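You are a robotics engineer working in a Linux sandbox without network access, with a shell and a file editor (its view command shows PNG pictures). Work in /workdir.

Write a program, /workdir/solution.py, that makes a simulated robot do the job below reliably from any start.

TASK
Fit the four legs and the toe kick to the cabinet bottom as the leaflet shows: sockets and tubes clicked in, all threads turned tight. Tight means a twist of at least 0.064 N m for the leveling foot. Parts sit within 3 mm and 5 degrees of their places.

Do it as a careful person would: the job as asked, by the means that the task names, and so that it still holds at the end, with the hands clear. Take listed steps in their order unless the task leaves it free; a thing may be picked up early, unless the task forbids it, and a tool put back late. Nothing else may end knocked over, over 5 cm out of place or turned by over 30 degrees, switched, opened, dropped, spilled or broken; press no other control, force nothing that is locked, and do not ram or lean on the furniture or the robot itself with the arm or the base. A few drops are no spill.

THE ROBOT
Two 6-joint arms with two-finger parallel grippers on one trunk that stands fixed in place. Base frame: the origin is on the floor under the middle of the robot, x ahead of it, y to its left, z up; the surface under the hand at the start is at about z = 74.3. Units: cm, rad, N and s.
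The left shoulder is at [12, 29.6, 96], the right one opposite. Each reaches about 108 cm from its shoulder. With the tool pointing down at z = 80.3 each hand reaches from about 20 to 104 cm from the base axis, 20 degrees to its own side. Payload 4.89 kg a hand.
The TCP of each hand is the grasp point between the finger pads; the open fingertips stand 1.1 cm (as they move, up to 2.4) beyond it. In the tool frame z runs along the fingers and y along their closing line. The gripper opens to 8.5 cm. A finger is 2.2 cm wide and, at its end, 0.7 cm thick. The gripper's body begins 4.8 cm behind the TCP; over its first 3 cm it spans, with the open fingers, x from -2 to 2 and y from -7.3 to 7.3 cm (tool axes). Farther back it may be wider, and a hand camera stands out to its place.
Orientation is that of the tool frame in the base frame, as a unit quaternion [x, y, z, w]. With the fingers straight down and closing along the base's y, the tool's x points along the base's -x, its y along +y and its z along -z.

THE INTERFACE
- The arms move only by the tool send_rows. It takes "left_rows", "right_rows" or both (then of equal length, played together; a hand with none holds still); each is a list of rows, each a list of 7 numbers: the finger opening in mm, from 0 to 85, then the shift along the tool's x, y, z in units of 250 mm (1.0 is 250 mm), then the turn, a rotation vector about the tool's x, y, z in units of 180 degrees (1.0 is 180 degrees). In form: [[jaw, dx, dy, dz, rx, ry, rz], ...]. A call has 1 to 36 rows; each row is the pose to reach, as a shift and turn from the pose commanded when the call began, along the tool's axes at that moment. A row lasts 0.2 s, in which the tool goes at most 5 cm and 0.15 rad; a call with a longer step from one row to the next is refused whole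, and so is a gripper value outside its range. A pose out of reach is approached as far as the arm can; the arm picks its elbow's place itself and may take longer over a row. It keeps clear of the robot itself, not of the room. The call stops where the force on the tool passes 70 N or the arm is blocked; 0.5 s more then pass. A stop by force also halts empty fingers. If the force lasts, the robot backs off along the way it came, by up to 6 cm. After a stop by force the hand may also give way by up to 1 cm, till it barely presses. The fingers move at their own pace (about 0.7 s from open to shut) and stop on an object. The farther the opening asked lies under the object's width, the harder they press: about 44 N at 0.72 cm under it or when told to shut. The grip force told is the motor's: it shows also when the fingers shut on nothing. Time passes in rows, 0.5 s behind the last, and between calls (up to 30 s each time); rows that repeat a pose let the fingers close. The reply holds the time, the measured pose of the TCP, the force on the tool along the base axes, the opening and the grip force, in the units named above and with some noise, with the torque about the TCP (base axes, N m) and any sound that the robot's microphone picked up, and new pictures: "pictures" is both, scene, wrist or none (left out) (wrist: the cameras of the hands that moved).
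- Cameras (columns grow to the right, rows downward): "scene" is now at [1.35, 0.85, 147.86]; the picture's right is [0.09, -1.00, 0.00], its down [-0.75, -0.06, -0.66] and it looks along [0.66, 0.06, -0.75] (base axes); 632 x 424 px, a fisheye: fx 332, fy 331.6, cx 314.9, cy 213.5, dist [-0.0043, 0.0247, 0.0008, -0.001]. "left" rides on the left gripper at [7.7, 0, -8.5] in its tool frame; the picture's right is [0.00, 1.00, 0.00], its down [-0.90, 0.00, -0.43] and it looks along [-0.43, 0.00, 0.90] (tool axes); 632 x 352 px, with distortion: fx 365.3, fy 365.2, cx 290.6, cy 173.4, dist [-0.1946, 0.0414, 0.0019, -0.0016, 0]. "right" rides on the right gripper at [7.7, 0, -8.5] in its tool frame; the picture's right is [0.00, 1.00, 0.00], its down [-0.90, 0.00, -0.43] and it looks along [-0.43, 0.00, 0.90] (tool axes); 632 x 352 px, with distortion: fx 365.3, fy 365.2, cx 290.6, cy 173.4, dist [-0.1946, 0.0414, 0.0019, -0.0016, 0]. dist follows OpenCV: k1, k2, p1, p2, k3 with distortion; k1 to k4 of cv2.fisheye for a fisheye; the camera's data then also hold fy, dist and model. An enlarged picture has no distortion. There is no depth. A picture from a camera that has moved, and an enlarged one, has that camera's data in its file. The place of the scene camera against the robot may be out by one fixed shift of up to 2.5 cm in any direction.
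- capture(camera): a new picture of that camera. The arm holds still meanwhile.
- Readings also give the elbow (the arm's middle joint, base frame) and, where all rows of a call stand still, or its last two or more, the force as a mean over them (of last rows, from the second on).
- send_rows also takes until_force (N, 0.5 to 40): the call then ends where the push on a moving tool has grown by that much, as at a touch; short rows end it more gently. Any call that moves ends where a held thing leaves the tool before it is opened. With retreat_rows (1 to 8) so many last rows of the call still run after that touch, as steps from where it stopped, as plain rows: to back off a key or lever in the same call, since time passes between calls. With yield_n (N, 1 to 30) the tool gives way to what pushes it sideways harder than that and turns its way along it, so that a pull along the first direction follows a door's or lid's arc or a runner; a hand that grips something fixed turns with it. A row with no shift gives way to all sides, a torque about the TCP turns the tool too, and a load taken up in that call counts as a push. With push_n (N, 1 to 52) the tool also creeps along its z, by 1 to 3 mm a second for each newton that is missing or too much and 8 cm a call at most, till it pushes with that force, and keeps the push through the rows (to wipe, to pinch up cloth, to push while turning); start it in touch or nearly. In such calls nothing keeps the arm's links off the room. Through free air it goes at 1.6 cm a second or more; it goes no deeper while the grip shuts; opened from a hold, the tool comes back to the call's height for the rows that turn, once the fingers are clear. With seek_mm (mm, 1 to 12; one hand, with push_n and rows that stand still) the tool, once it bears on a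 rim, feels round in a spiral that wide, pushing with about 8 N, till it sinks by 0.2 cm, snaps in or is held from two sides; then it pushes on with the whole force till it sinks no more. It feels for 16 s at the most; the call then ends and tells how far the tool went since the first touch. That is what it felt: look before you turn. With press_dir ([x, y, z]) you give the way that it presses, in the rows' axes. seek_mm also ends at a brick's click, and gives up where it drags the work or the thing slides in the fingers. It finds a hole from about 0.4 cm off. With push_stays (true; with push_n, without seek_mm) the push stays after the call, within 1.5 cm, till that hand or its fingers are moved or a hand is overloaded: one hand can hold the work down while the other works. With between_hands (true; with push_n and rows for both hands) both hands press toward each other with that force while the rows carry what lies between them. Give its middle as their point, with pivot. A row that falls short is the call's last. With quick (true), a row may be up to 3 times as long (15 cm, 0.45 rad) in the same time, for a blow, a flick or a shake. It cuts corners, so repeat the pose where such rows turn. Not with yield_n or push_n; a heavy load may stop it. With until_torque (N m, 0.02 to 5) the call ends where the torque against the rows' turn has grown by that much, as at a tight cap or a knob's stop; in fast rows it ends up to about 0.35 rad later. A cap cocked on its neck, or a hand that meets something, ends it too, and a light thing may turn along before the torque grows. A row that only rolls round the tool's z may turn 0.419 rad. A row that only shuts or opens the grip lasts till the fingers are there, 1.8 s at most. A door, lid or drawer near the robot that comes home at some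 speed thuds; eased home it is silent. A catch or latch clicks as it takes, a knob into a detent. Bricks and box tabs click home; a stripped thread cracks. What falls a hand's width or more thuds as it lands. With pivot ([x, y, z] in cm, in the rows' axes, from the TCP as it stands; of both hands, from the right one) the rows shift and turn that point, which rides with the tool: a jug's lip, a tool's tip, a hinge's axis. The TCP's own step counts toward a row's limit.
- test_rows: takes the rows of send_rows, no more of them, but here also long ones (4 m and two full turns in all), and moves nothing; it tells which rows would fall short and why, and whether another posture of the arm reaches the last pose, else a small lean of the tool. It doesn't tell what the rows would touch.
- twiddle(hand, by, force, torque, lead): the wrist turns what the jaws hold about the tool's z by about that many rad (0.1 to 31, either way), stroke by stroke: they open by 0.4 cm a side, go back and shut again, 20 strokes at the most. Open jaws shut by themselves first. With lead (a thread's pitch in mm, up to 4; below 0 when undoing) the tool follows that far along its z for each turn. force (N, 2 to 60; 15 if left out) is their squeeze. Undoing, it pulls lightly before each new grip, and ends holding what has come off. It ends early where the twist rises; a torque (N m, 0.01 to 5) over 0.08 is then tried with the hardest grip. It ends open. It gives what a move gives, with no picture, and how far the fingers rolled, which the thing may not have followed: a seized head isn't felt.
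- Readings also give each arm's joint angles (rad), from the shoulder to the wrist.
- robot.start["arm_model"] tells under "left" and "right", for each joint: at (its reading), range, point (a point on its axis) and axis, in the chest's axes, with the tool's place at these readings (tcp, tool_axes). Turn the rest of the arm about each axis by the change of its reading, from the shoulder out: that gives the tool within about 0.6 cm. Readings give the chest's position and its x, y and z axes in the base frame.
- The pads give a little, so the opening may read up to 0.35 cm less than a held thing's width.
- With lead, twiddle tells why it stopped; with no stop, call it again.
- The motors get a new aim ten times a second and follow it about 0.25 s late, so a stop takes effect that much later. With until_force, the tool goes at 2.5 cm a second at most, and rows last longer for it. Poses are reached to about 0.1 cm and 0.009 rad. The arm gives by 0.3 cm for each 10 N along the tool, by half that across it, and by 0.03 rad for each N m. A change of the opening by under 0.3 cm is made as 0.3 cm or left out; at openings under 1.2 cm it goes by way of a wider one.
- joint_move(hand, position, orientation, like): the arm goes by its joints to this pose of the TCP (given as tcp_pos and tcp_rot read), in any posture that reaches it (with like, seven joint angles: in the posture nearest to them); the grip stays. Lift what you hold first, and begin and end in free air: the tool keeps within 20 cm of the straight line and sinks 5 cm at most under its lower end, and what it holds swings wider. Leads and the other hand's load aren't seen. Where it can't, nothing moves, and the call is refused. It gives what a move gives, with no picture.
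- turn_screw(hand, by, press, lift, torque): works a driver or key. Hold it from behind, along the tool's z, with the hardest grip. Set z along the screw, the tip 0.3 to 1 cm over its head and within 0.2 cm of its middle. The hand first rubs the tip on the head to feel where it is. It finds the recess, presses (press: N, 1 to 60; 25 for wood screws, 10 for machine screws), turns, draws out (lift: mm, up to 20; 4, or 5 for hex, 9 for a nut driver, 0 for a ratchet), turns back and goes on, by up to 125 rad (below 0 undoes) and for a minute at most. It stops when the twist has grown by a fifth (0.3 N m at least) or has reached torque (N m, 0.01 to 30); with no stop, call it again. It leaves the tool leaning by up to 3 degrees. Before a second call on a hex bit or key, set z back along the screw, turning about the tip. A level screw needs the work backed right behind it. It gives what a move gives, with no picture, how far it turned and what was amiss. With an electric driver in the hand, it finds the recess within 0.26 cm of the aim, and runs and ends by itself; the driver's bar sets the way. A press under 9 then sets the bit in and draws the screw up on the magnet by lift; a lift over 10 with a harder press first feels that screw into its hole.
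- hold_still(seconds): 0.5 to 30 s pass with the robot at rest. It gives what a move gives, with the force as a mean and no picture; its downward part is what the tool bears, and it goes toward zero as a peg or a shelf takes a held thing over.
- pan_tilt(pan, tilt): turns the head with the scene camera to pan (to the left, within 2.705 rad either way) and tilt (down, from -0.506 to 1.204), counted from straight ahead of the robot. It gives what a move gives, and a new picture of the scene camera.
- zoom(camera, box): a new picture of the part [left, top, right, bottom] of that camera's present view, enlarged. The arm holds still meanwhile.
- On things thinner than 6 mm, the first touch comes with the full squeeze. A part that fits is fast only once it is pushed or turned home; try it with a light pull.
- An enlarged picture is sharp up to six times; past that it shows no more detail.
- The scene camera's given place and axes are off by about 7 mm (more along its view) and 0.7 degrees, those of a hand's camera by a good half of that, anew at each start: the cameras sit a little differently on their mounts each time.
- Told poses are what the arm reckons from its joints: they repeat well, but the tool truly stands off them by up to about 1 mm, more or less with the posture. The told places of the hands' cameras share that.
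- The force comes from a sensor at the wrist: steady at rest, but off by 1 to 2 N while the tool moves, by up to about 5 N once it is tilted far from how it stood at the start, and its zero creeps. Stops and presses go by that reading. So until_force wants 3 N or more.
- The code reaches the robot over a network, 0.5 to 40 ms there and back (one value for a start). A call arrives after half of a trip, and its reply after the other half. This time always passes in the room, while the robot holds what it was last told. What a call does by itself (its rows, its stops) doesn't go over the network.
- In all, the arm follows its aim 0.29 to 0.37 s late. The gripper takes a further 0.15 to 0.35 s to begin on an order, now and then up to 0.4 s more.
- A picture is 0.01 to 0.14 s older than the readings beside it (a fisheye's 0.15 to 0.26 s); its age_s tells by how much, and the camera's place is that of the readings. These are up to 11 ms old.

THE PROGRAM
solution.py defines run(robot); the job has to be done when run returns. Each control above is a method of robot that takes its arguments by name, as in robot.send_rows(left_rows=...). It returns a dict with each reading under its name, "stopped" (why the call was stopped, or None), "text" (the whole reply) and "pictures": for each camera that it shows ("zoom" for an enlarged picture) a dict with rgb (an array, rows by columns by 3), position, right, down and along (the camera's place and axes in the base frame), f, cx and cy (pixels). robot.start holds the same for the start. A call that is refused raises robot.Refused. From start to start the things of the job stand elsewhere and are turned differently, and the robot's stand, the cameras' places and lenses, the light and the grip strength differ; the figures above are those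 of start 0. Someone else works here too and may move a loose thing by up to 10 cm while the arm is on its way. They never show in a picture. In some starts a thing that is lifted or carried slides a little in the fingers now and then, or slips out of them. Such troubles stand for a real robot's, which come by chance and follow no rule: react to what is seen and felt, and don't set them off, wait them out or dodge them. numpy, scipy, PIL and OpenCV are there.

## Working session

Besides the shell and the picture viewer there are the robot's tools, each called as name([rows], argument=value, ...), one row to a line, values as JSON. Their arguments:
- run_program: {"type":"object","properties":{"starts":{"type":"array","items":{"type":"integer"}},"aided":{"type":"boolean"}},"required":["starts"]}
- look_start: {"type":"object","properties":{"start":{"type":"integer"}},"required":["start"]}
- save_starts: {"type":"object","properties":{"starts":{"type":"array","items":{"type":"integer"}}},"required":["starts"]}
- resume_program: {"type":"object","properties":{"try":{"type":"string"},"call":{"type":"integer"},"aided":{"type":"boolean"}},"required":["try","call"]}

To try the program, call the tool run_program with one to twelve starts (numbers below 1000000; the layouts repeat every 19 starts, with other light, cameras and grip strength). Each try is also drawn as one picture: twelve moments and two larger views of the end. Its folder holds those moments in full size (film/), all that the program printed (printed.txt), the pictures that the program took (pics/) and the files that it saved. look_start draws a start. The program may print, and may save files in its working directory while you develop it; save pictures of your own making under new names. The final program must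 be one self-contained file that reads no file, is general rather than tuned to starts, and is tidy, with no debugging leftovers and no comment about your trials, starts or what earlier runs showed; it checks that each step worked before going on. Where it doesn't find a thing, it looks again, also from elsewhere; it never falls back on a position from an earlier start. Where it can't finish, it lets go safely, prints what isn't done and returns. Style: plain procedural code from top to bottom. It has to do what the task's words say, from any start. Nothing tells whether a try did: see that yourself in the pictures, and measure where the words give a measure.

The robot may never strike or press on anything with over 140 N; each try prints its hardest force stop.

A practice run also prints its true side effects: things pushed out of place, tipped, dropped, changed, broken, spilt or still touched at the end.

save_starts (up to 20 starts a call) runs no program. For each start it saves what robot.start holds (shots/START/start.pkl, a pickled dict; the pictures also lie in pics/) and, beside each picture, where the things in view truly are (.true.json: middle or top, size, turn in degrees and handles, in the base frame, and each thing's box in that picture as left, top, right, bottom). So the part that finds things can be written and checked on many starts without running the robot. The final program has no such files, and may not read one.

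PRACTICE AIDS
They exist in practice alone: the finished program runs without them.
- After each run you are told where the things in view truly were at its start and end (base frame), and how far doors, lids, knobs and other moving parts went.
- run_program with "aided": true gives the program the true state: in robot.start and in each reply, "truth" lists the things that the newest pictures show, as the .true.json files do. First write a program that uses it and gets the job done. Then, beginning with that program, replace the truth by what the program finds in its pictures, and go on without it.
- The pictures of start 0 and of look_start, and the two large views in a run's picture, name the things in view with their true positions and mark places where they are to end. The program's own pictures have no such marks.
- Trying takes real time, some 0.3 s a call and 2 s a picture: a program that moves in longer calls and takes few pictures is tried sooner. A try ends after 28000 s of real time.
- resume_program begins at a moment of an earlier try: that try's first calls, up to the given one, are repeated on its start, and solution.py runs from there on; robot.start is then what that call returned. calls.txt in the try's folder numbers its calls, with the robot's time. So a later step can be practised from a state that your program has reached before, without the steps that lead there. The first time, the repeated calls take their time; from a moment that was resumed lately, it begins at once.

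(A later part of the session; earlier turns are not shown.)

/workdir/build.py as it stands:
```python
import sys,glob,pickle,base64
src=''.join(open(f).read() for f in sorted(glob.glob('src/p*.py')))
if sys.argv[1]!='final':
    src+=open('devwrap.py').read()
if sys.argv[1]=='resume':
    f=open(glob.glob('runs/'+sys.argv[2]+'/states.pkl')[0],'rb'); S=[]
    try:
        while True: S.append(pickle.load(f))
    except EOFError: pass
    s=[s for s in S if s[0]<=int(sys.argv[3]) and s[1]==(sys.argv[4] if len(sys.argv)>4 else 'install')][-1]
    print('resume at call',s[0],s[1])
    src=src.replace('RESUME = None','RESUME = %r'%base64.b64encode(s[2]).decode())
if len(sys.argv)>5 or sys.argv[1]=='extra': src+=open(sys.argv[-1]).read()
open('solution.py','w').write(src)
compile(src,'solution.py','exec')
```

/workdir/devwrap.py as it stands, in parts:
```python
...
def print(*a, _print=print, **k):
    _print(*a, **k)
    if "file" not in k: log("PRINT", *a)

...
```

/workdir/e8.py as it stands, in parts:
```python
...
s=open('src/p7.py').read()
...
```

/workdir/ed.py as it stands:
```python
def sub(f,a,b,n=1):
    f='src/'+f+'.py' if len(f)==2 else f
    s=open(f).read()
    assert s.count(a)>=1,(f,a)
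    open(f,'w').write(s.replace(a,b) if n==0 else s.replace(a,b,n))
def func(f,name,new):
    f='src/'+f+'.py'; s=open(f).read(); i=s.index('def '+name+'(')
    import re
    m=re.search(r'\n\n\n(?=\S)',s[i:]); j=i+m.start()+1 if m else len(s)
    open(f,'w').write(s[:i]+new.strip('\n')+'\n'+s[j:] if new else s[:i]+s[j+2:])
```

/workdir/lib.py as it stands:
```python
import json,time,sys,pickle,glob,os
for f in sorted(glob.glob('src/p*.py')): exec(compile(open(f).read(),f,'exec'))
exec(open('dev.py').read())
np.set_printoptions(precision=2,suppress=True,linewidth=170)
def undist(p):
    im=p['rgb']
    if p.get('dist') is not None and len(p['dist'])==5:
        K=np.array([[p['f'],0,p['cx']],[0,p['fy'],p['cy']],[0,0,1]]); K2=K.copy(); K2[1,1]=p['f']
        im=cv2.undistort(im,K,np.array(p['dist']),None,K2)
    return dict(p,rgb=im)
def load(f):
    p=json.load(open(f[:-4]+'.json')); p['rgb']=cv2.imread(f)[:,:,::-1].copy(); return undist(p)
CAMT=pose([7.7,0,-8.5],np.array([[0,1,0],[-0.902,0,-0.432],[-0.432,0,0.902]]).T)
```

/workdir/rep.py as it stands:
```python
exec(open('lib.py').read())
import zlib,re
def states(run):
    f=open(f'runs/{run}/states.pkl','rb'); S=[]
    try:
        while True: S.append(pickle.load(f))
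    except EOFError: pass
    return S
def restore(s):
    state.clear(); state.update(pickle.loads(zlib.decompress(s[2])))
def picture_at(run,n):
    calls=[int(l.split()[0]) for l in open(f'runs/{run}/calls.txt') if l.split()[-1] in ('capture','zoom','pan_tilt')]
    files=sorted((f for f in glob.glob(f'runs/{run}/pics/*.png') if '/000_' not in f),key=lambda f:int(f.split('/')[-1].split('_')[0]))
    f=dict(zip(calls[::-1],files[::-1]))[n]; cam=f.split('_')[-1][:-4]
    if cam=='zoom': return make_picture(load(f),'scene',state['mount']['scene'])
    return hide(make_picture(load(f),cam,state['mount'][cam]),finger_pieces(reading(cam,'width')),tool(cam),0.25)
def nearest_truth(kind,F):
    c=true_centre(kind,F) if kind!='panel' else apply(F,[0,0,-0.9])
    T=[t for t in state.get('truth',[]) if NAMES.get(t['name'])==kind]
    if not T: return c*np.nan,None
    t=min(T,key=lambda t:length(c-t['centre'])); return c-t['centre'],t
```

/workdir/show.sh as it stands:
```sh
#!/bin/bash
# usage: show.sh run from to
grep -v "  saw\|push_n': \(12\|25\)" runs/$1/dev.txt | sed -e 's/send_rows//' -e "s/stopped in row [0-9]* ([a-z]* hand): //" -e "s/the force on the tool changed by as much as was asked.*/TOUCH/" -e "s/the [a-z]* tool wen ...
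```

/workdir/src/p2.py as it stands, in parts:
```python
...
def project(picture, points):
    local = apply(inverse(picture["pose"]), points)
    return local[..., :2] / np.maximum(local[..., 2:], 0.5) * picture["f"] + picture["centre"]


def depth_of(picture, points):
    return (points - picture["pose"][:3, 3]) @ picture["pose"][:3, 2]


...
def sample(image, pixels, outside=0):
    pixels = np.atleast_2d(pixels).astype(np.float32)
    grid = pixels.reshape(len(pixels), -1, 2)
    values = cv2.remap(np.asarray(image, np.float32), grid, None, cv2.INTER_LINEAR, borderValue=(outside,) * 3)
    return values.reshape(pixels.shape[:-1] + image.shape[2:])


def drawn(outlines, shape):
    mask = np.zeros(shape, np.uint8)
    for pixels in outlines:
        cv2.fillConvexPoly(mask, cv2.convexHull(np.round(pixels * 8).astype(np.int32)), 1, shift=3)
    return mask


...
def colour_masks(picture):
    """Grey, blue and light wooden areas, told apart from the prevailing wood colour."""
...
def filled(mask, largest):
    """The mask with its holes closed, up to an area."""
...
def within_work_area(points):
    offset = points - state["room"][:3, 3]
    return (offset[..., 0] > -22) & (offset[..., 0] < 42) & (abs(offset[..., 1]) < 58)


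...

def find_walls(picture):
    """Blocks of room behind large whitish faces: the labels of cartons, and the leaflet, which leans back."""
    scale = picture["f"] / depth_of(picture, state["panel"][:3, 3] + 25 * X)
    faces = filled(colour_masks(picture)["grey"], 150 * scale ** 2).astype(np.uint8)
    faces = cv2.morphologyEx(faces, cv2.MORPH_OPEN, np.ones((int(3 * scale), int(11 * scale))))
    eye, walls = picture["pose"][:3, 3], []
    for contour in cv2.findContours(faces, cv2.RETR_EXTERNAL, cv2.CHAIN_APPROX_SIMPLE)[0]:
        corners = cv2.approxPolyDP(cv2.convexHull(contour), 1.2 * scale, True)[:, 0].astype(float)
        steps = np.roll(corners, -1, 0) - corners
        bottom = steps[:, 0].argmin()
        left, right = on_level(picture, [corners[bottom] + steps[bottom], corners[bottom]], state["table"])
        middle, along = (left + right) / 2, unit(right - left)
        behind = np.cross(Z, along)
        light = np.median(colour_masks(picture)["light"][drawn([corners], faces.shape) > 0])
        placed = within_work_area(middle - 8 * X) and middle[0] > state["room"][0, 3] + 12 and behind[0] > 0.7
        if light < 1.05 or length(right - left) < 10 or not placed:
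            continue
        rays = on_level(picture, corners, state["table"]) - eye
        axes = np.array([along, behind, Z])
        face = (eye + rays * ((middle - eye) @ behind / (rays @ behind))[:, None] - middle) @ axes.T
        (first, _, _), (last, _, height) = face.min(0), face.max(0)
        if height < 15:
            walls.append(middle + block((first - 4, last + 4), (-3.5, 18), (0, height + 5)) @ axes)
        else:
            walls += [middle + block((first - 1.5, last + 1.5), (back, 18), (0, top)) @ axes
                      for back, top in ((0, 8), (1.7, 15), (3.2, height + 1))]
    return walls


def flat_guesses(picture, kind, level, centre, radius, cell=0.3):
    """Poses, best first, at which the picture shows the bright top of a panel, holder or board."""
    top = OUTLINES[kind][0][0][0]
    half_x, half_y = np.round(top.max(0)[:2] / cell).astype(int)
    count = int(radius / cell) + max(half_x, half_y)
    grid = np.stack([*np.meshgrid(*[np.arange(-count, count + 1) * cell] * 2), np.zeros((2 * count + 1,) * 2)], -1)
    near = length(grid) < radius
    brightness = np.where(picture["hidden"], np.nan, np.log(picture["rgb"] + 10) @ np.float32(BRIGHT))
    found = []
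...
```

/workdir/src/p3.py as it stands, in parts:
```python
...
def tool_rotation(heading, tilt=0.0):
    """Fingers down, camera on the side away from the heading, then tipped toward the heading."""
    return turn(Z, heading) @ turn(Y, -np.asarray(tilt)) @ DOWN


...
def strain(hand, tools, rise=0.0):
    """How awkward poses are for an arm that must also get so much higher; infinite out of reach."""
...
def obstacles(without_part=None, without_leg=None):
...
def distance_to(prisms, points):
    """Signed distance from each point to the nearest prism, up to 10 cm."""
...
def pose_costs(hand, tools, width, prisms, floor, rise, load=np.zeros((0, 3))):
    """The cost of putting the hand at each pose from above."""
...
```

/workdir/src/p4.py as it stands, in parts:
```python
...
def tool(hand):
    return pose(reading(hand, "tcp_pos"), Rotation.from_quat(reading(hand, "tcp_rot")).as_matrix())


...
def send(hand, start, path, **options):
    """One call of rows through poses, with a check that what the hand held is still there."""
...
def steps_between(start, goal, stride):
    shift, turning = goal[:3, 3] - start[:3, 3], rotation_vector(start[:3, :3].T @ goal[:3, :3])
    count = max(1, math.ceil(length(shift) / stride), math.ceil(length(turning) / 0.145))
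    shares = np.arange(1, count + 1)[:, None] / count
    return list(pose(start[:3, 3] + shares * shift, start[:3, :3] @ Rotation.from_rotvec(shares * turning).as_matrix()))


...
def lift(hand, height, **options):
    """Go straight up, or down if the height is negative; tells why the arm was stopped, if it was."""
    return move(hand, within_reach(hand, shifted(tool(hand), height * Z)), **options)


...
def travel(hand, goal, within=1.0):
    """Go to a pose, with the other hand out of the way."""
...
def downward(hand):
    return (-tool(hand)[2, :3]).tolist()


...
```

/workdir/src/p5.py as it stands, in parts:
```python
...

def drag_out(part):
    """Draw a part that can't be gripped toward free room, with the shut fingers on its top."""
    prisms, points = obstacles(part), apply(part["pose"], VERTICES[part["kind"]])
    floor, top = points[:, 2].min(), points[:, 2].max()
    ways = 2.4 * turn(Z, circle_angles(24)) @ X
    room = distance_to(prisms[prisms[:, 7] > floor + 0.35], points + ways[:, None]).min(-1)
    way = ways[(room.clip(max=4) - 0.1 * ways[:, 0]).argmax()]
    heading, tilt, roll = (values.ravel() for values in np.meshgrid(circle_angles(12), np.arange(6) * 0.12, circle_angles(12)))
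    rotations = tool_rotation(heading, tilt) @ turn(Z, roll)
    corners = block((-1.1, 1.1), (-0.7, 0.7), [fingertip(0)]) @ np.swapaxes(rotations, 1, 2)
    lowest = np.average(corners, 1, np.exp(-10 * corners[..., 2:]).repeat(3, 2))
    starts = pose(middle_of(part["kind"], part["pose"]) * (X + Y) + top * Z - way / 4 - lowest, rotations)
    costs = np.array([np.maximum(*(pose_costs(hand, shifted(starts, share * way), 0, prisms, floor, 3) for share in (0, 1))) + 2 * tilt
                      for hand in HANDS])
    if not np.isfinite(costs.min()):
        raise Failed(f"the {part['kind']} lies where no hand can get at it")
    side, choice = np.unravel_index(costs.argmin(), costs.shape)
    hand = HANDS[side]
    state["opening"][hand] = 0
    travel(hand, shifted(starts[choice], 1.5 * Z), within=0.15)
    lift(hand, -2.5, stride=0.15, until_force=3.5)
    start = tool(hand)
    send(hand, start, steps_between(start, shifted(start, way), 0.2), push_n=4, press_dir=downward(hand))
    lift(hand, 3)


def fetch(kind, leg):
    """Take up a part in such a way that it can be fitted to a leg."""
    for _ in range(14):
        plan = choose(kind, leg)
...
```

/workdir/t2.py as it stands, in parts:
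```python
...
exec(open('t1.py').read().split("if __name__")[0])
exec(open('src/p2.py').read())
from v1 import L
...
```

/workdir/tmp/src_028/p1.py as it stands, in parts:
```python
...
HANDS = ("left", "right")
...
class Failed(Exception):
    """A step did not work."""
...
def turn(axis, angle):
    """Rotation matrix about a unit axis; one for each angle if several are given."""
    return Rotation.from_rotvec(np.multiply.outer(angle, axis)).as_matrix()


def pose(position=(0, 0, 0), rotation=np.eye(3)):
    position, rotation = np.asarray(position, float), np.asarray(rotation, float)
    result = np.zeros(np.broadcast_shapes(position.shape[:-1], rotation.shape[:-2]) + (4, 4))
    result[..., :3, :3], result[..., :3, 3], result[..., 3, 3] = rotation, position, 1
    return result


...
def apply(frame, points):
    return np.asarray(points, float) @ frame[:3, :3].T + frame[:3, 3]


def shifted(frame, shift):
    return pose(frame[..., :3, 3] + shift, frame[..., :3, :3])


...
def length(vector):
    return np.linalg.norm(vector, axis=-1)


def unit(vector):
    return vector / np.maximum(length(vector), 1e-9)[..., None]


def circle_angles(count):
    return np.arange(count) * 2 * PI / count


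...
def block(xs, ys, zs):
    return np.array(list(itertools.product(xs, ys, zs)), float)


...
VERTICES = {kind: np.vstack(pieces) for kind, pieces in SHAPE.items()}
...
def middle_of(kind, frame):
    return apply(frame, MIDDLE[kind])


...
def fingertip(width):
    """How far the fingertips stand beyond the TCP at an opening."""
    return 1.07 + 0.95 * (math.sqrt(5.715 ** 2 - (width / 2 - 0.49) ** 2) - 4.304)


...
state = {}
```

```bash
cd /workdir && cat > t33.py <<'EOF'
exec(open('rep.py').read())
S=states('029_start54')
restore([s for s in S if s[1]=='install'][-1])
part=[p for p in state['loose'] if p['kind']=='tube'][0]
print(middle_of('tube',part['pose']))
src=open('src/p5.py').read(); body=src[src.index('def drag_out'):src.index('    if not np.isfinite(costs.min()):\n        raise Failed(f"the {part')]+'    return locals()\n'
exec(body)
def report(tag):
    L=drag_out(part); c=L['costs']; i=np.unravel_index(c.argmin(),c.shape)
    print(tag,L['way'],np.isfinite(c).sum(1),c.min(),L['heading'][i[1]],L['tilt'][i[1]],L['roll'][i[1]], np.isfinite(strain('left',L['starts'],3)).sum())
report('as is')
W=list(state['walls'])
for back in (0.35,0.7,1.0,1.5):
    state['walls']=[w+back*X if w[:,2].max()<83 else w for w in W]; report('low block back %.1f'%back)
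for back in (0.35,0.7,1.0,1.5):
    state['walls']=[w+back*X for w in W]; report('all back %.1f'%back)
EOF
python3 t33.py; cat shots/16/pics/*scene*.true.json 2>/dev/null | python3 -c "
import json,sys
d=json.load(sys.stdin)
print(set(t['name'] for t in (d if isinstance(d,list) else d.get('things',d))))"; grep -h prepared runs/*_start{16,35,54}/dev.txt 2>/dev/null
```

```text
[93.81  8.6  75.64]
as is [-2.4  0.   0. ] [0 0] inf 0.0 0.0 0.0 213
low block back 0.3 [-2.4  0.   0. ] [0 0] inf 0.0 0.0 0.0 213
low block back 0.7 [-2.4  0.   0. ] [0 0] inf 0.0 0.0 0.0 213
low block back 1.0 [-2.4  0.   0. ] [2 2] 4.084561484871579 0.0 0.6 1.5707963267948966 213
low block back 1.5 [-2.4  0.   0. ] [14  7] 2.3575669567095057 5.759586531581287 0.6 1.5707963267948966 213
all back 0.3 [-2.4  0.   0. ] [0 0] inf 0.0 0.0 0.0 213
all back 0.7 [-2.4  0.   0. ] [0 0] inf 0.0 0.0 0.0 213
all back 1.0 [-2.4  0.   0. ] [8 2] 3.2910505963742755 5.759586531581287 0.6 1.0471975511965976 213
all back 1.5 [-2.4  0.   0. ] [40 15] 1.8082120096490601 0.0 0.48 1.5707963267948966 213
{'leveling foot', 'toe kick clip', 'leg socket', 'cabinet bottom panel', 'toe kick board', 'leg tube'}
[35 t63] prepared: table 74.00 holder True board True walls [([102.0, 58.0], 86), ([96.0, 22.0], 82), ([97.0, 22.0], 89), ([99.0, 21.0], 110)]
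[35 t62] prepared: table 73.95 holder True board True walls [([103.0, 58.0], 86), ([96.0, 21.0], 82), ([98.0, 21.0], 89), ([99.0, 21.0], 110)]
```

```bash
cd /workdir && cat > t34.py <<'EOF'
exec(open('rep.py').read())
def bias(run):
    out=[]
    for s in states(run):
        if s[1]!='note': continue
        restore(s)
        try: pic=picture_at(run,s[0])
        except Exception: continue
        if pic['camera']=='scene' or len(state['walls'])<3: continue
        w=[w for w in state['walls'] if w[:,2].max()<83][0]
        a,b=w[0],w[4]; n=unit(w[2]-w[0])
        if pic['pose'][0,3]>a[0]-1: continue
        t=np.linspace(0.15,0.85,30)[:,None,None]; d=np.arange(-3,4,0.05)
        P=a+(b-a)*t+d[None,:,None]*n
        m=colour_masks(pic); white=(m['grey']&(m['light']>1.1)).astype(np.float32)
        v=sample(np.where(pic['hidden'],np.nan,white),project(pic,P),outside=np.nan)
        ok=np.isfinite(v).all(1)&(v[:,-10:].mean(1)>0.5)&(v[:,:10].mean(1)<0.1)
        if ok.sum()>5: out.append((s[0],round(float(np.median(d[(v[ok]>0.5).argmax(1)])),2),round(float(depth_of(pic,(a+b)/2)))))
        if len(out)>3: break
    print(run,out,flush=True)
for r in sorted(glob.glob('runs/028_*')+glob.glob('runs/025_*')): bias(r[5:])
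EOF
timeout 570 python3 t34.py
```

```text
025_start38 [(224, -0.85, 33)]
025_start39 []
025_start40 []
025_start41 []
025_start42 []
025_start43 []
025_start44 []
025_start45 [(273, 1.32, 34)]
025_start46 [(301, -0.7, 40)]
025_start47 []
025_start48 [(95, 0.47, 29), (266, 0.2, 39), (268, 0.05, 30)]
025_start49 [(238, -0.2, 35)]
028_start50 [(173, 0.7, 28), (221, 0.35, 25)]
028_start51 []
028_start52 [(301, -0.3, 35)]
028_start53 []
028_start54 [(106, 2.72, 23), (168, 2.7, 19), (179, 2.47, 35), (181, 2.67, 22)]
028_start55 []
028_start56 [(304, -0.83, 33)]
028_start57 []
028_start58 [(307, 0.12, 35)]
028_start59 []
028_start60 []
028_start61 [(204, 0.17, 38), (206, 0.07, 30), (211, 0.05, 46), (213, 0.25, 33)]
```

```bash
cd /workdir && head -8 runs/028_start54/calls.txt; cat > t35.py <<'EOF'
exec(open('rep.py').read())
old=find_walls
src=open('src/p2.py').read(); body=src[src.index('def find_walls'):src.index('def flat_guesses')]
exec(body.replace('filled(colour_masks(picture)["grey"], 150','filled(colour_masks(picture)["grey"] & (colour_masks(picture)["light"] > %s), 150'%sys.argv[1]))
def d(W): return [(w[[0,4],:2].round(1).ravel().tolist(),round(w[:,2].max())) for w in W if not 86.9<w[:,2].max()<120 or round(w[:,2].max()-state['table'])!=15][:3]
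for r in sorted(glob.glob('runs/028_*')+glob.glob('runs/025_*')+glob.glob('runs/02[01]_*')):
    run=r[5:]; S=states(run); restore(S[0]); state['panel']=state['room']
    n=[int(l.split()[0]) for l in open(f'runs/{run}/calls.txt') if l.split()[-1]=='zoom'][2]
    pic=picture_at(run,n)
    A,B=old(pic),find_walls(pic)
    if len(A)!=len(B): print(run,'COUNT',d(A),d(B)); continue
    print(run,int(run.split('start')[1])%19,len(A),[((b-a)[[0,4],0].round(1).tolist(),(b-a)[[0,4],1].round(1).tolist(),round((b-a)[1,2],1)) for a,b in list(zip(A,B)) if round(a[:,2].max()-state['table']) not in (8,15)])
EOF
python3 t35.py 0.85 | sed 's/np.float64//g'
```

```text
1 1.6 s send_rows
2 4.6 s send_rows
3 5.7 s pan_tilt
4 5.7 s zoom
5 7.9 s pan_tilt
6 7.9 s zoom
7 8.5 s zoom
8 12.5 s send_rows
020_start11 11 4 [([1.8, -0.4], [2.2, -0.3], (-3.3)), ([0.5, -0.0], [0.4, -0.0], (-0.2))]
020_start13 13 4 [([1.0, -0.2], [1.8, -0.3], (-3.1)), ([0.0, 0.0], [0.0, 0.0], (0.0))]
020_start14 14 4 [([1.3, -0.2], [0.9, -0.3], (-2.9)), ([0.0, 0.0], [0.0, 0.0], (0.0))]
020_start2 2 4 [([1.2, -0.2], [1.0, -0.4], (-3.4)), ([0.0, 0.0], [0.0, 0.0], (0.0))]
020_start5 5 4 [([0.0, 0.1], [0.0, -0.6], (-2.2)), ([0.0, 0.0], [0.0, 0.0], (0.0))]
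020_start8 8 4 [([2.5, -0.5], [2.5, -0.1], (-3.3)), ([0.0, 0.0], [0.0, 0.0], (0.0))]
021_start1 1 4 [([1.9, -0.4], [1.7, -0.2], (-4.0)), ([0.0, 0.0], [0.0, 0.0], (0.0))]
021_start15 15 4 [([2.7, -1.3], [2.0, -0.4], (-3.2)), ([0.0, 0.0], [0.0, 0.0], (0.0))]
021_start16 16 4 [([2.4, -0.6], [2.8, 0.3], (-2.9)), ([-0.2, 7.1], [0.5, 0.4], (-2.9))]
021_start18 18 4 [([-0.0, 0.0], [0.2, 0.0], (-2.6)), ([0.0, 0.0], [0.0, 0.0], (0.0))]
021_start26 7 4 [([2.1, -0.4], [1.1, -0.1], (-2.9)), ([0.0, 0.0], [0.0, 0.0], (0.0))]
021_start9 9 4 [([1.2, -0.2], [1.4, -0.3], (-3.2)), ([0.0, 0.0], [0.0, 0.0], (0.0))]
025_start38 0 4 [([0.0, 0.0], [0.0, -0.4], (-1.9)), ([0.0, 0.0], [0.0, 0.0], (0.0))]
025_start39 1 4 [([1.9, -0.3], [1.7, -0.4], (-2.9)), ([0.0, 0.0], [0.0, 0.0], (0.0))]
025_start40 2 4 [([0.0, 0.0], [0.0, -0.2], (-2.6)), ([0.0, 0.0], [0.0, 0.0], (0.0))]
025_start41 3 4 [([1.2, -0.2], [1.5, -0.2], (-3.4)), ([0.0, 0.0], [0.0, 0.0], (0.0))]
025_start42 4 4 [([0.5, -0.2], [1.1, 0.1], (-2.9)), ([0.0, 0.0], [0.0, 0.0], (0.0))]
025_start43 5 4 [([2.4, -0.5], [2.7, -0.3], (-3.4)), ([0.0, 0.0], [0.0, 0.0], (0.0))]
025_start44 6 4 [([1.5, -1.0], [1.0, -0.2], (-2.5)), ([0.0, 0.0], [0.0, 0.0], (0.0))]
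025_start45 7 4 [([1.4, -0.3], [0.8, -0.2], (-2.8)), ([0.0, 0.0], [0.0, 0.0], (0.0))]
025_start46 8 4 [([0.0, 0.1], [0.0, -0.4], (-2.3)), ([0.0, 0.0], [0.0, 0.0], (0.0))]
025_start47 9 4 [([1.3, -0.2], [1.4, -0.3], (-3.2)), ([0.0, 0.0], [0.0, 0.0], (0.0))]
025_start48 10 4 [([0.7, -0.2], [0.5, 0.1], (-2.1)), ([0.0, 0.0], [0.0, 0.0], (0.0))]
025_start49 11 4 [([1.9, -0.3], [1.7, -0.3], (-3.7)), ([0.0, 0.0], [0.0, 0.0], (0.0))]
028_start50 12 4 [([0.7, -0.1], [0.6, -0.4], (-2.4)), ([0.0, 0.0], [0.0, 0.0], (0.0))]
028_start51 13 4 [([1.7, -0.3], [2.1, -0.3], (-2.7)), ([0.0, 0.0], [0.0, 0.0], (0.0))]
028_start52 14 4 [([2.6, -0.5], [1.8, -0.3], (-3.3)), ([0.0, 0.0], [0.0, 0.0], (0.0))]
028_start53 15 4 [([1.9, -0.3], [1.6, 0.1], (-2.6)), ([0.0, 0.0], [0.0, 0.0], (0.0))]
028_start54 16 4 [([2.4, -0.5], [2.7, -0.1], (-3.0)), ([-0.1, 3.8], [0.3, 0.2], (-1.6))]
028_start55 17 4 [([2.6, -0.5], [1.7, -0.1], (-2.9)), ([0.0, 0.0], [0.0, 0.0], (0.0))]
028_start56 18 4 [([1.8, -0.4], [2.1, -0.2], (-3.7)), ([0.0, 0.0], [0.0, 0.0], (0.0))]
028_start57 0 4 [([2.8, -1.3], [1.9, -0.3], (-3.2)), ([0.0, 0.0], [0.0, 0.0], (0.0))]
028_start58 1 4 [([1.8, -0.4], [2.2, -0.3], (-3.0)), ([0.0, 0.0], [0.0, 0.0], (0.0))]
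028_start59 2 4 [([1.2, -0.2], [0.9, -0.2], (-3.0)), ([0.0, 0.0], [0.0, 0.0], (0.0))]
028_start60 3 4 [([1.2, -0.2], [1.4, -0.4], (-3.4)), ([0.0, 0.0], [0.0, 0.0], (0.0))]
028_start61 4 4 [([1.9, -0.4], [2.0, -0.1], (-3.7)), ([0.0, 0.0], [0.0, 0.0], (0.0))]
```

```bash
cd /workdir && cat > tmp/walls_old.py <<'EOF'
EOF
python3 - <<'EOF'
from ed import *
s=open('src/p2.py').read(); open('tmp/walls_old.py','w').write(s[s.index('def find_walls'):s.index('def flat_guesses')].replace('def find_walls','def old'))
sub('p2','''    faces = filled(colour_masks(picture)["grey"], 150 * scale ** 2).astype(np.uint8)
''','''    grey, light = (colour_masks(picture)[name] for name in ("grey", "light"))
    over_white = cv2.dilate((grey & (light > 0.85)).astype(np.uint8), np.ones((int(4 * scale), 1)), anchor=(0, 0)) > 0
    faces = filled(grey & over_white, 150 * scale ** 2).astype(np.uint8)
''')
sub('p2','''        light = np.median(colour_masks(picture)["light"][drawn([corners], faces.shape) > 0])
        placed = within_work_area(middle - 8 * X) and middle[0] > state["room"][0, 3] + 12 and behind[0] > 0.7
        if light < 1.05 or length(right - left) < 10 or not placed:
''','''        placed = within_work_area(middle - 8 * X) and middle[0] > state["room"][0, 3] + 12 and behind[0] > 0.7
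        if np.median(light[drawn([corners], faces.shape) > 0]) < 1.05 or length(right - left) < 10 or not placed:
''')
s=open('t35.py').read().split('\n'); s[1:4]=["exec(open('tmp/walls_old.py').read())"]; open('t35.py','w').write('\n'.join(s))
EOF
python3 t35.py | sed 's/np.float64//g'
```

```text
020_start11 11 4 [([0.0, 0.0], [0.0, 0.0], (0.0)), ([0.5, -0.0], [0.4, -0.0], (-0.2))]
020_start13 13 4 [([0.0, 0.0], [0.0, 0.0], (0.0)), ([0.0, 0.0], [0.0, 0.0], (0.0))]
020_start14 14 4 [([0.0, 0.0], [0.0, 0.0], (0.0)), ([0.0, 0.0], [0.0, 0.0], (0.0))]
020_start2 2 4 [([0.0, 0.0], [0.0, 0.0], (0.0)), ([0.0, 0.0], [0.0, 0.0], (0.0))]
020_start5 5 4 [([0.0, 0.0], [0.0, 0.0], (0.0)), ([0.0, 0.0], [0.0, 0.0], (0.0))]
020_start8 8 4 [([0.0, 0.0], [0.0, 0.0], (0.0)), ([0.0, 0.0], [0.0, 0.0], (0.0))]
021_start1 1 4 [([0.0, 0.0], [0.0, 0.0], (0.0)), ([0.0, 0.0], [0.0, 0.0], (0.0))]
021_start15 15 4 [([0.0, 0.0], [0.0, 0.0], (0.0)), ([0.0, 0.0], [0.0, 0.0], (0.0))]
021_start16 16 4 [([0.0, 0.0], [0.0, 0.0], (0.0)), ([-0.2, 7.1], [0.5, 0.4], (-2.9))]
021_start18 18 4 [([0.0, 0.0], [0.0, 0.0], (0.0)), ([0.0, 0.0], [0.0, 0.0], (0.0))]
021_start26 7 4 [([0.0, 0.0], [0.0, 0.0], (0.0)), ([0.0, 0.0], [0.0, 0.0], (0.0))]
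021_start9 9 4 [([0.0, 0.0], [0.0, 0.0], (0.0)), ([0.0, 0.0], [0.0, 0.0], (0.0))]
025_start38 0 4 [([0.0, 0.0], [0.0, 0.0], (0.0)), ([0.0, 0.0], [0.0, 0.0], (0.0))]
025_start39 1 4 [([0.0, 0.0], [0.0, 0.0], (0.0)), ([0.0, 0.0], [0.0, 0.0], (0.0))]
025_start40 2 4 [([0.0, 0.0], [0.0, 0.0], (0.0)), ([0.0, 0.0], [0.0, 0.0], (0.0))]
025_start41 3 4 [([0.0, 0.0], [0.0, 0.0], (0.0)), ([0.0, 0.0], [0.0, 0.0], (0.0))]
025_start42 4 4 [([0.0, 0.0], [0.0, 0.0], (0.0)), ([0.0, 0.0], [0.0, 0.0], (0.0))]
025_start43 5 4 [([0.0, 0.0], [0.0, 0.0], (0.0)), ([0.0, 0.0], [0.0, 0.0], (0.0))]
025_start44 6 4 [([0.0, 0.0], [0.0, 0.0], (0.0)), ([0.0, 0.0], [0.0, 0.0], (0.0))]
025_start45 7 4 [([0.0, 0.0], [0.0, 0.0], (0.0)), ([0.0, 0.0], [0.0, 0.0], (0.0))]
025_start46 8 4 [([0.0, 0.0], [0.0, 0.0], (0.0)), ([0.0, 0.0], [0.0, 0.0], (0.0))]
025_start47 9 4 [([0.0, 0.0], [0.0, 0.0], (0.0)), ([0.0, 0.0], [0.0, 0.0], (0.0))]
025_start48 10 4 [([0.0, 0.0], [0.0, 0.0], (0.0)), ([0.0, 0.0], [0.0, 0.0], (0.0))]
025_start49 11 4 [([0.0, 0.0], [0.0, 0.0], (0.0)), ([0.0, 0.0], [0.0, 0.0], (0.0))]
028_start50 12 4 [([0.0, 0.0], [0.0, 0.0], (0.0)), ([0.0, 0.0], [0.0, 0.0], (0.0))]
028_start51 13 4 [([0.0, 0.0], [0.0, 0.0], (0.0)), ([0.0, 0.0], [0.0, 0.0], (0.0))]
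028_start52 14 4 [([0.0, 0.0], [0.0, 0.0], (0.0)), ([0.0, 0.0], [0.0, 0.0], (0.0))]
028_start53 15 4 [([0.0, 0.0], [0.0, 0.0], (0.0)), ([0.0, 0.0], [0.0, 0.0], (0.0))]
028_start54 16 4 [([0.0, 0.0], [0.0, 0.0], (0.0)), ([-0.1, 3.8], [0.3, 0.2], (-1.6))]
028_start55 17 4 [([0.0, 0.0], [0.0, 0.0], (0.0)), ([0.0, 0.0], [0.0, 0.0], (0.0))]
028_start56 18 4 [([0.0, 0.0], [0.0, 0.0], (0.0)), ([0.0, 0.0], [0.0, 0.0], (0.0))]
028_start57 0 4 [([0.0, 0.0], [0.0, 0.0], (0.0)), ([0.0, 0.0], [0.0, 0.0], (0.0))]
028_start58 1 4 [([0.0, 0.0], [0.0, 0.0], (0.0)), ([0.0, 0.0], [0.0, 0.0], (0.0))]
028_start59 2 4 [([0.0, 0.0], [0.0, 0.0], (0.0)), ([0.0, 0.0], [0.0, 0.0], (0.0))]
028_start60 3 4 [([0.0, 0.0], [0.0, 0.0], (0.0)), ([0.0, 0.0], [0.0, 0.0], (0.0))]
028_start61 4 4 [([0.0, 0.0], [0.0, 0.0], (0.0)), ([0.0, 0.0], [0.0, 0.0], (0.0))]
```

```bash
cd /workdir && python3 - <<'EOF'
from ed import *
func('p5','drag_out','''def drag_out(part):
    """Draw a part that can't be gripped toward free room, with the shut fingers on its top.

    An obstacle that seems to overlap the part is taken to be that much smaller.
    """
    prisms, points = obstacles(part), apply(part["pose"], VERTICES[part["kind"]])
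    prisms[:, 6] += [min(distance_to(prism[None], points).min(), 0) for prism in prisms]
    floor, top = points[:, 2].min(), points[:, 2].max()
    ways = 2.4 * turn(Z, circle_angles(24)) @ X
    room = distance_to(prisms[prisms[:, 7] > floor + 0.35], points + ways[:, None]).min(-1)
    way = ways[(room.clip(max=4) - 0.1 * ways[:, 0]).argmax()]
    heading, tilt, roll = (values.ravel() for values in np.meshgrid(circle_angles(24), np.arange(8) * 0.11, circle_angles(12)))
    rotations = tool_rotation(heading, tilt) @ turn(Z, roll)
    corners = block((-1.1, 1.1), (-0.7, 0.7), [fingertip(0)]) @ np.swapaxes(rotations, 1, 2)
    lowest = np.average(corners, 1, np.exp(-10 * corners[..., 2:]).repeat(3, 2))
    starts = pose(middle_of(part["kind"], part["pose"]) * (X + Y) + top * Z - way / 4 - lowest, rotations)
    costs = 2 * tilt + [np.maximum(*(pose_costs(hand, tools, 0, prisms, floor, 3) for tools in (starts, shifted(starts, way))))
                        for hand in HANDS]
    if not np.isfinite(costs.min()):
        raise Failed(f"the {part['kind']} lies where no hand can get at it")
    side, choice = np.unravel_index(costs.argmin(), costs.shape)
    hand = HANDS[side]
    state["opening"][hand] = 0
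    travel(hand, shifted(starts[choice], 1.5 * Z), within=0.15)
    lift(hand, -2.5, stride=0.15, until_force=3.5)
    start = tool(hand)
    send(hand, start, steps_between(start, shifted(start, way), 0.2), push_n=4, press_dir=downward(hand))
    lift(hand, 3)
''')
EOF
python3 t33.py | head -2; python3 build.py resume 028_start54 166
```

```text
[93.81  8.6  75.64]
as is [-2.4  0.   0. ] [45 11] 2.280323357077301 5.759586531581287 0.66 1.0471975511965976 639
resume at call 166 install
```

resume_program(try="028_start54", call=166, aided=true)

```text
start 54: the program ran to its end; ended at 1237 s after 275 calls; force stops 0; side effects: none; picture: runs/030_start54/film.png
truly, at the start (base frame, cm): toe kick clip middle [56.7, -22.6, 75.2], turned 86.0 degrees; toe kick clip middle [72.4, -19.9, 75.2], turned 149.0 degrees; toe kick board middle [81.4, -16.5, 79.5], turned -90.0 degrees; leg socket middle [90.6, 35.5, 75.8], turned 174.0 degrees; leg tube middle [91.9, 15.3, 75.7], turned -86.0 degrees; leveling foot middle [72.4, -6.4, 75.7], turned -42.0 degrees; leg socket middle [86.9, 45.7, 75.8], turned 43.0 degrees; leg tube middle [76.2, 41.9, 75.7], turned 102.0 degrees; leveling foot middle [59.8, -35.7, 75.7], turned 8.0 degrees; leg socket middle [89.5, 63.1, 75.8], turned 135.0 degrees; leg tube middle [57.5, 48.2, 75.7], turned -128.0 degrees; leveling foot middle [92.3, -10.5, 75.7], turned 86.0 degrees; leg socket middle [61.4, 59.1, 75.8], turned 113.0 degrees; leg tube middle [68.1, 40.0, 75.7], turned -52.0 degrees; leveling foot middle [92.5, 0.8, 75.7], turned 121.0 degrees; cabinet bottom panel middle [71.5, 16.0, 75.2], turned -90.0 degrees
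truly, at the end (base frame, cm): toe kick clip middle [65.3, 6.3, 79.9], turned -90.0 degrees; toe kick clip middle [65.4, 25.9, 79.9], turned -90.0 degrees; toe kick board middle [62.1, 16.2, 81.1], turned -90.0 degrees; leg socket middle [80.5, 6.3, 77.0], turned 179.0 degrees; leg tube middle [66.2, 25.9, 81.2], turned 161.0 degrees; leveling foot middle [66.2, 25.9, 85.3], turned 155.0 degrees; leg socket middle [66.2, 25.9, 77.0], turned 0.0 degrees; leg tube middle [80.6, 25.9, 81.2], turned -177.0 degrees; leveling foot middle [80.6, 25.9, 85.3], turned -118.0 degrees; leg socket middle [66.1, 6.3, 77.0], turned 90.0 degrees; leg tube middle [80.5, 6.3, 81.2], turned 163.0 degrees; leveling foot middle [66.1, 6.3, 85.3], turned -65.0 degrees; leg socket middle [80.6, 25.9, 77.0], turned 90.0 degrees; leg tube middle [66.1, 6.3, 81.2], turned 157.0 degrees; leveling foot middle [80.5, 6.3, 85.3], turned -56.0 degrees
The legs and the toe kick are fitted.
END calls 275 time 1237.5 cpu 19 fitted 14
```

```bash
cd /workdir && ./show.sh 030_start54 0 45 | cut -c1-170 | head -34; ./show.sh 030_start54 60 300 | grep "twiddle\|until_torque\|felt\|panel share" | cut -c1-190; grep -c . tmp/t28.txt; grep "NONE\|LOOP" tmp/t28.txt
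```

```text
[0 t332] ======== install tube (-5.2, 9.8) cpu 0
[0 t332] plan ('tube', (-5.2, 9.8)) None inf [93.69 8.62 75.64] None 
[2 t335] plan ('tube', (-5.2, 9.8)) left 5.7 STAGE [92.45 0.77 78.25] left grasp tilt 0.60
[4 t342] l {'until_force': 7} [91.51 0.82 78.38] F [-1.0, 0.1, 1.3] T [0.04, -0.05, -0.03] w 6.65 []
[5 t344] picked [91.51 0.81 78.4 ] w 5.0
[7 t345] held foot share 0.93 moved [ 0.02 -0.03 0.05] [ 0. 0. -2.4] [92.51 0.73 80.7 ] err[ 0.01 -0.07 -0. ] tilt0/0 yaw-4.6/121.0
[10 t354] l {'until_force': 3.5} [72.63 16.21 80.51] F [-0.3, -0.5, 1.5] T [0.12, 0.05, 0.02] w 5.0 ["TOUCH
[10 t354] let go at [2.04 0.02 0.04]
[12 t357] plan ('tube', (-5.2, 9.8)) None inf [93.81 8.62 75.64] None 
[14 t360] plan ('tube', (-5.2, 9.8)) None inf [93.8 8.6 75.64] left 
[14 t360] DRAG [93.8 8.6 75.64] err[ 0.2 -0.1 -0.06] tilt90/90 yaw98.1/-171.0
[17 t372] l {'until_force': 3.5} [93.68 8.35 79.5 ] F [-0.1, -1.1, 1.7] T [0.19, 0.0, 0.07] w 0.0 ["TOUCH
[18 t375] l {'push_n': 4} [91.31 8.37 79.51] F [1.1, -2.0, 4.5] T [0.17, -0.04, 0.04] w 0.0 []
[19 t376] plan ('tube', (-5.2, 9.8)) None inf [93.8 8.6 75.64] None 
[22 t382] plan ('tube', (-5.2, 9.8)) left 4.9 [91.18 8.68 75.63] left grasp tilt 1.05
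[25 t390] l {'until_force': 7} [90.08 12.56 77.26] F [0.1, -1.0, -0.2] T [0.11, -0.01, 0.04] w 5.05 []
[26 t392] picked [90.08 12.56 77.28] w 3.2
[29 t399] held tube share 0.86 moved [-0.11 -0.04 0.02] [-0.1 -0. 4.9] [61.51 30.83 84.95] err[ 0.01 0.03 -0.05] tilt52/52 yaw-149.7/151.0
[29 t399] panel share 0.69 moved [-0.01 -0.03 -0. ] 0.0011 [71.55 15.92 75.17] err[ 0.05 -0.08 -0.03] tilt0/0 yaw0.1/-90.0
[34 t410] l {'until_force': 7} [64.56 25.64 85.36] F [-0.5, -1.1, 3.9] T [0.1, 0.12, 0.07] w 3.2 []
[34 t410] entered: off goal [0.03 0. 0.2 ]
[37 t415] l {'push_n': 38} [64.49 25.7 85.17] F [-0.1, 2.3, 37.3] T [0.07, -0.28, 0.19] w 3.2 ['heard: snap']
[39 t417] let go at [-5.03 9.9 0.86]
[41 t420] ======== install clip (-5.2, -9.8) cpu 3
[41 t420] plan ('clip', (-5.2, -9.8)) left 0.7 [ 55.71 -22.67 75.1 ] None grasp tilt 0.00
[44 t428] plan ('clip', (-5.2, -9.8)) left 0.7 [ 55.78 -22.58 75.1 ] left grasp tilt 0.00
[70 t485] panel share 0.75 moved [-0.01 0.02 -0. ] -0.0013 [71.53 15.95 75.16] err[ 0.03 -0.05 -0.04] tilt0/0 yaw-0.1/-90.0
[86 t538] panel share 0.75 moved [-0.18 0.2 -0. ] -0.0003 [71.36 16.15 75.16] err[-0.04 -0.05 -0.04] tilt0/0 yaw-0.1/-90.0
[95 t622] twiddle l {'hand': 'left', 'by': np.float64(19.01393661053417), 'torque': 0.11, 'lead': 4.0} [80.54 6.29 87.19] F [0.5, 0.1, 1.0] T [-0.02, 0.07, 0.0] w 7.4 ['fingers rolled: 18.15
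[100 t640] l {'until_torque': 0.09} [80.53 6.31 87.16] F [-0.2, 0.0, 0.3] T [-0.01, 0.01, 0.01] w 5.08 []
[104 t653] l {'until_torque': 0.09} [80.54 6.27 87.13] F [0.9, -0.3, 0.5] T [0.05, 0.12, -0.07] w 5.08 ['the torque grew by the amount asked']
[108 t660] l {'until_torque': 0.09} [80.53 6.28 87.15] F [0.5, 0.0, 1.2] T [0.02, 0.03, -0.09] w 5.08 ['the torque grew by the amount asked']
[113 t668] felt height 10.99
[122 t694] panel share 0.82 moved [ 0.02 -0.1 -0. ] -0.0006 [71.38 16.05 75.16] err[-0.02 -0.05 -0.04] tilt0/0 yaw-0.2/-90.0
[134 t780] twiddle l {'hand': 'left', 'by': np.float64(19.861796202678693), 'torque': 0.11, 'lead': 4.0} [80.6 25.88 87.38] F [0.4, -0.7, 0.4] T [0.1, 0.08, 0.0] w 7.35 ['fingers rolled: 18.
[139 t798] l {'until_torque': 0.09} [80.53 25.91 87.34] F [-0.7, 3.5, 3.5] T [0.07, 0.11, 0.01] w 5.05 []
[144 t813] l {'until_torque': 0.09} [80.55 25.91 87.28] F [0.6, 0.1, 0.4] T [-0.03, 0.08, -0.09] w 5.08 ['the torque grew by the amount asked']
[148 t821] l {'until_torque': 0.09} [80.53 25.87 87.22] F [0.4, -0.2, 0.5] T [0.07, 0.07, -0.1] w 5.05 ['the torque grew by the amount asked']
[153 t828] felt height 11.00
[163 t853] panel share 0.55 moved [ 0.09 -0.03 -0. ] -0.0049 [71.46 16.02 75.16] err[ 0.06 -0.08 -0.04] tilt0/0 yaw-0.4/-90.0
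[170 t934] twiddle r {'hand': 'right', 'by': np.float64(18.622132445246255), 'torque': 0.11, 'lead': 4.0} [66.11 6.27 87.23] F [1.4, 1.1, -0.3] T [-0.17, 0.22, -0.03] w 7.35 ['fingers rolled
[176 t954] r {'until_torque': 0.09} [66.16 6.28 87.2 ] F [0.2, 0.6, -0.3] T [-0.27, 0.04, 0.0] w 5.0 []
[181 t967] r {'until_torque': 0.09} [66.15 6.32 87.16] F [1.1, 0.8, 0.9] T [-0.12, 0.16, -0.12] w 5.08 ['the torque grew by the amount asked']
[185 t975] r {'until_torque': 0.09} [66.13 6.32 87.15] F [0.6, 1.0, 0.7] T [-0.15, 0.08, -0.13] w 5.05 ['the torque grew by the amount asked']
[190 t982] felt height 11.03
[211 t1031] panel share 0.64 moved [-0.08 0.03 0. ] 0.0051 [71.38 16.05 75.16] err[-0.02 -0.05 -0.04] tilt0/0 yaw-0.2/-90.0
[223 t1119] twiddle l {'hand': 'left', 'by': np.float64(18.853434650559247), 'torque': 0.11, 'lead': 4.0} [66.23 25.99 87.18] F [0.6, 0.0, 1.1] T [-0.02, 0.09, 0.0] w 7.35 ['fingers rolled: 
[229 t1138] l {'until_torque': 0.09} [66.2 25.91 87.24] F [0.0, 2.1, 3.9] T [0.07, 0.14, 0.02] w 5.0 []
[236 t1154] l {'until_torque': 0.09} [66.11 25.99 87.09] F [1.1, 0.4, 1.0] T [0.04, 0.15, -0.1] w 5.08 ['the torque grew by the amount asked']
[240 t1162] l {'until_torque': 0.09} [66.17 25.94 87.08] F [0.3, 0.8, 0.5] T [0.01, 0.11, -0.12] w 5.08 ['the torque grew by the amount asked']
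[245 t1170] felt height 10.97
[248 t1179] panel share 0.53 moved [ 0.13 -0.02 -0. ] -0.0055 [71.51 16.03 75.16] err[ 0.11 -0.07 -0.04] tilt0/0 yaw-0.5/-90.0
[250 t1182] panel share 0.57 moved [-0. 0.01 -0. ] 0.0020 [71.51 16.04 75.15] err[ 0.11 -0.06 -0.05] tilt0/0 yaw-0.4/-90.0
[258 t1199] panel share 0.64 moved [ 0.06 0.01 -0.01] 0.0001 [71.56 16.05 75.15] err[ 0.16 -0.05 -0.05] tilt0/0 yaw-0.3/-90.0
[275 t1238] panel share 0.58 moved [-0.16 -0.13 0.01] -0.0012 [71.41 15.92 75.15] tilt0
309
32 socket step0 rest1 at [ 3.3 -3.8] panel [81.5 -4. ]: NONE 0s
149 clip step9 rest1 at [ 9.3 -3. ] panel [66.5 -4. ]: NONE 1s
221 clip step8 rest1 at [3.1 8.4] panel [66.5  6. ]: NONE 1s
264 clip step9 rest1 at [ 1.1 -0.9] panel [61.5  1. ]: NONE 1s
```

```bash
cd /workdir && for s in 50 51 58; do echo "--- $s"; n=$(grep -n "fingers missed" runs/028_start$s/dev.txt | head -1 | cut -d: -f1); sed -n "$((n-7)),$((n+22))p" runs/028_start$s/dev.txt | grep -v "saw.*\(foot\|socket\)" | sed -e 's/send_rows//' -e 's/  */ /g' | cut -c1-170 | head -18; done
```

```text
--- 50
[213 t473] entered: off goal [-0.12 -0.01 0.05]
[213 t473] let go at [-5.21 -9.87 2.66]
[215 t475] ======== install clip (-5.2, 9.8) cpu 29
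[217 t479] plan ('clip', (-5.2, 9.8)) right 2.2 [ 98.08 -22.66 75.15] None grasp tilt 0.30
[221 t486] saw right clip 0.69 s1.00 [ 97.68 -21.92 75.15] err[-0.02 -0.12 -0.05] tilt0/0 yaw-66.3/-155.0
[221 t486] plan ('clip', (-5.2, 9.8)) right 2.4 [ 98.01 -22.65 75.15] right grasp tilt 0.30
[223 t492] r {'until_force': 7} [ 97.64 -22.52 76.67] F [0.1, -0.7, 1.3] T [0.13, 0.04, 0.07] w 5.92 []
[225 t495] PRINT Trouble: the fingers missed the clip
[226 t498] r {'until_force': 15} [ 97.63 -22.51 80.73] F [0.0, -0.7, -0.1] T [0.09, 0.01, 0.04] w 5.92 []
[231 t504] survey [81.31 1. 75.22] tilt0 cffff
[231 t504] ======== install clip (-5.2, 9.8) cpu 36
[231 t504] plan ('clip', (-5.2, 9.8)) right 6.4 [ 98.01 -22.65 75.15] None grasp tilt 0.30
[234 t515] saw right clip 0.86 s1.00 [105.11 -27.01 75.15] err[ 0.01 -0.11 -0.05] tilt0/0 yaw-64.4/-153.0
[234 t515] plan ('clip', (-5.2, 9.8)) right 3.6 [105.45 -27.73 75.15] right grasp tilt 0.45
[236 t521] r {'until_force': 7} [104.85 -27.52 76.77] F [-0.1, -1.1, 1.4] T [0.17, 0.05, 0.1] w 5.92 []
[237 t523] picked [104.85 -27.53 76.79] w 4.29
[239 t528] held clip share 1.00 moved [-0.13 -0.09 -0.01] [-0.1 0. 0.6] [76.59 5.09 94.03] err[-0.01 -0.11 0.03] tilt17/17 yaw-0.4/-88.0
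[239 t528] panel share 0.76 moved [-0. -0.06 -0. ] -0.0048 [81.3 0.94 75.21] err[ 0. -0.06 0.01] tilt0/0 yaw0.2/-90.0
--- 51
[124 t252] l {'push_n': 38, 'press_dir': ''} [69.64 6.51 83.45] F [-0.6, 1.1, 36.2] T [-0.04, -0.05, -0.04] w 3.4 ['heard: snap']
[126 t254] let go at [ 9.26 -9.76 0.99]
[128 t257] ======== install tube (9.2, 9.8) cpu 19
[128 t257] plan ('tube', (9.2, 9.8)) left 1.0 [80.1 39.57 75.75] None grasp tilt 0.90
[131 t264] saw left tube 0.86 s1.00 [79.97 39.6 75.73] err[-0.03 -0.1 0.03] tilt90/90 yaw-123.1/62.0
[131 t264] plan ('tube', (9.2, 9.8)) left 1.0 [79.97 39.6 75.73] left grasp tilt 0.90
[133 t272] l {'until_force': 7} [78.97 37.63 76.91] F [-0.1, 0.4, -0.4] T [-0.02, -0.03, -0.01] w 5.04 []
[135 t275] PRINT Trouble: the fingers missed the tube
[136 t278] l {'until_force': 15} [78.96 37.63 80.88] F [0.6, 0.6, -1.7] T [0.06, 0.0, 0.01] w 4.99 []
[141 t285] saw scene clip 0.91 s1.00 [ 51.14 -35.35 75.2 ] err[ 0.04 -0.15 -0. ] tilt0/0 yaw-94.1/176.0
[141 t285] saw scene tube 0.71 s1.00 [77.14 45.32 75.75] err[ 0.14 -0.08 0.05] tilt90/90 yaw118.1/-23.0
[141 t285] saw scene tube 0.77 s1.00 [85.76 52.8 75.75] err[ 0.06 -0.1 0.05] tilt90/90 yaw65.6/-119.0
[141 t285] saw scene tube 0.71 s1.00 [46.3 60.69 75.75] err[ 0.2 -0.11 0.05] tilt90/90 yaw57.4/-96.0
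[141 t285] saw scene tube 0.75 s1.00 [77.12 45.3 75.75] err[ 0.12 -0.1 0.05] tilt90/90 yaw21.4/-23.0
[141 t285] saw scene tube 0.78 s1.00 [85.76 52.82 75.75] err[ 0.06 -0.08 0.05] tilt90/90 yaw62.1/-119.0
[141 t285] survey [61.62 15.96 75.26] tilt0 cffffttt
[141 t285] ======== install tube (9.2, 9.8) cpu 26
[141 t285] plan ('tube', (9.2, 9.8)) left 1.0 [77.12 45.3 75.75] None grasp tilt 0.90
--- 58
[196 t410] l {'push_n': 25, 'press_dir': ''} [64.99 20.92 83.31] F [-2.7, 1.7, 23.4] T [-0.13, -0.27, -0.15] w 3.35 ['heard: snap']
[197 t411] let go at [-5.02 9.77 0.83]
[199 t414] ======== install clip (-5.2, -9.8) cpu 27
[199 t414] plan ('clip', (-5.2, -9.8)) right 0.5 [ 74.98 -39.01 75.13] None grasp tilt 0.00
[202 t424] saw right clip 0.85 s1.00 [ 74.12 -38.94 75.13] err[ 0.12 -0.04 -0.07] tilt0/0 yaw-4.0/-94.0
[202 t424] plan ('clip', (-5.2, -9.8)) right 0.5 [ 74.92 -39. 75.14] right grasp tilt 0.00
[204 t429] r {'until_force': 7} [ 75. -38.99 76.58] F [0.1, -1.1, -0.2] T [0.13, 0.03, -0.01] w 5.91 []
[206 t433] PRINT Trouble: the fingers missed the clip
[207 t436] r {'until_force': 15} [ 74.99 -39.04 80.55] F [-1.0, -0.8, -0.9] T [0.08, -0.16, -0.01] w 5.91 []
[211 t440] saw scene clip 0.91 s1.00 [ 60.41 -34.55 75.13] err[ 0.11 -0.05 -0.07] tilt0/0 yaw-101.1/168.0
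[211 t440] saw scene clip 0.91 s1.00 [ 67.31 -33.98 75.13] err[ 0.21 0.02 -0.07] tilt0/0 yaw-5.6/-95.0
[211 t440] survey [71.52 11. 75.2 ] tilt0 ccfff
[211 t440] ======== install clip (-5.2, -9.8) cpu 32
[211 t440] plan ('clip', (-5.2, -9.8)) right 0.5 [ 68.1 -34.06 75.13] None grasp tilt 0.00
[213 t449] saw right clip 0.81 s1.00 [ 67.29 -33.95 75.13] err[ 0.19 0.05 -0.07] tilt0/0 yaw-6.1/-95.0
[213 t449] plan ('clip', (-5.2, -9.8)) right 0.5 [ 68.08 -34.03 75.13] right grasp tilt 0.00
[215 t454] r {'until_force': 7} [ 68.06 -34.03 76.57] F [-1.1, -1.7, 0.7] T [0.22, -0.15, 0.0] w 5.91 []
[216 t457] picked [ 68.06 -34.03 76.58] w 4.21
```

```bash
cd /workdir && python3 build.py dev
```

```text
(no output)
```

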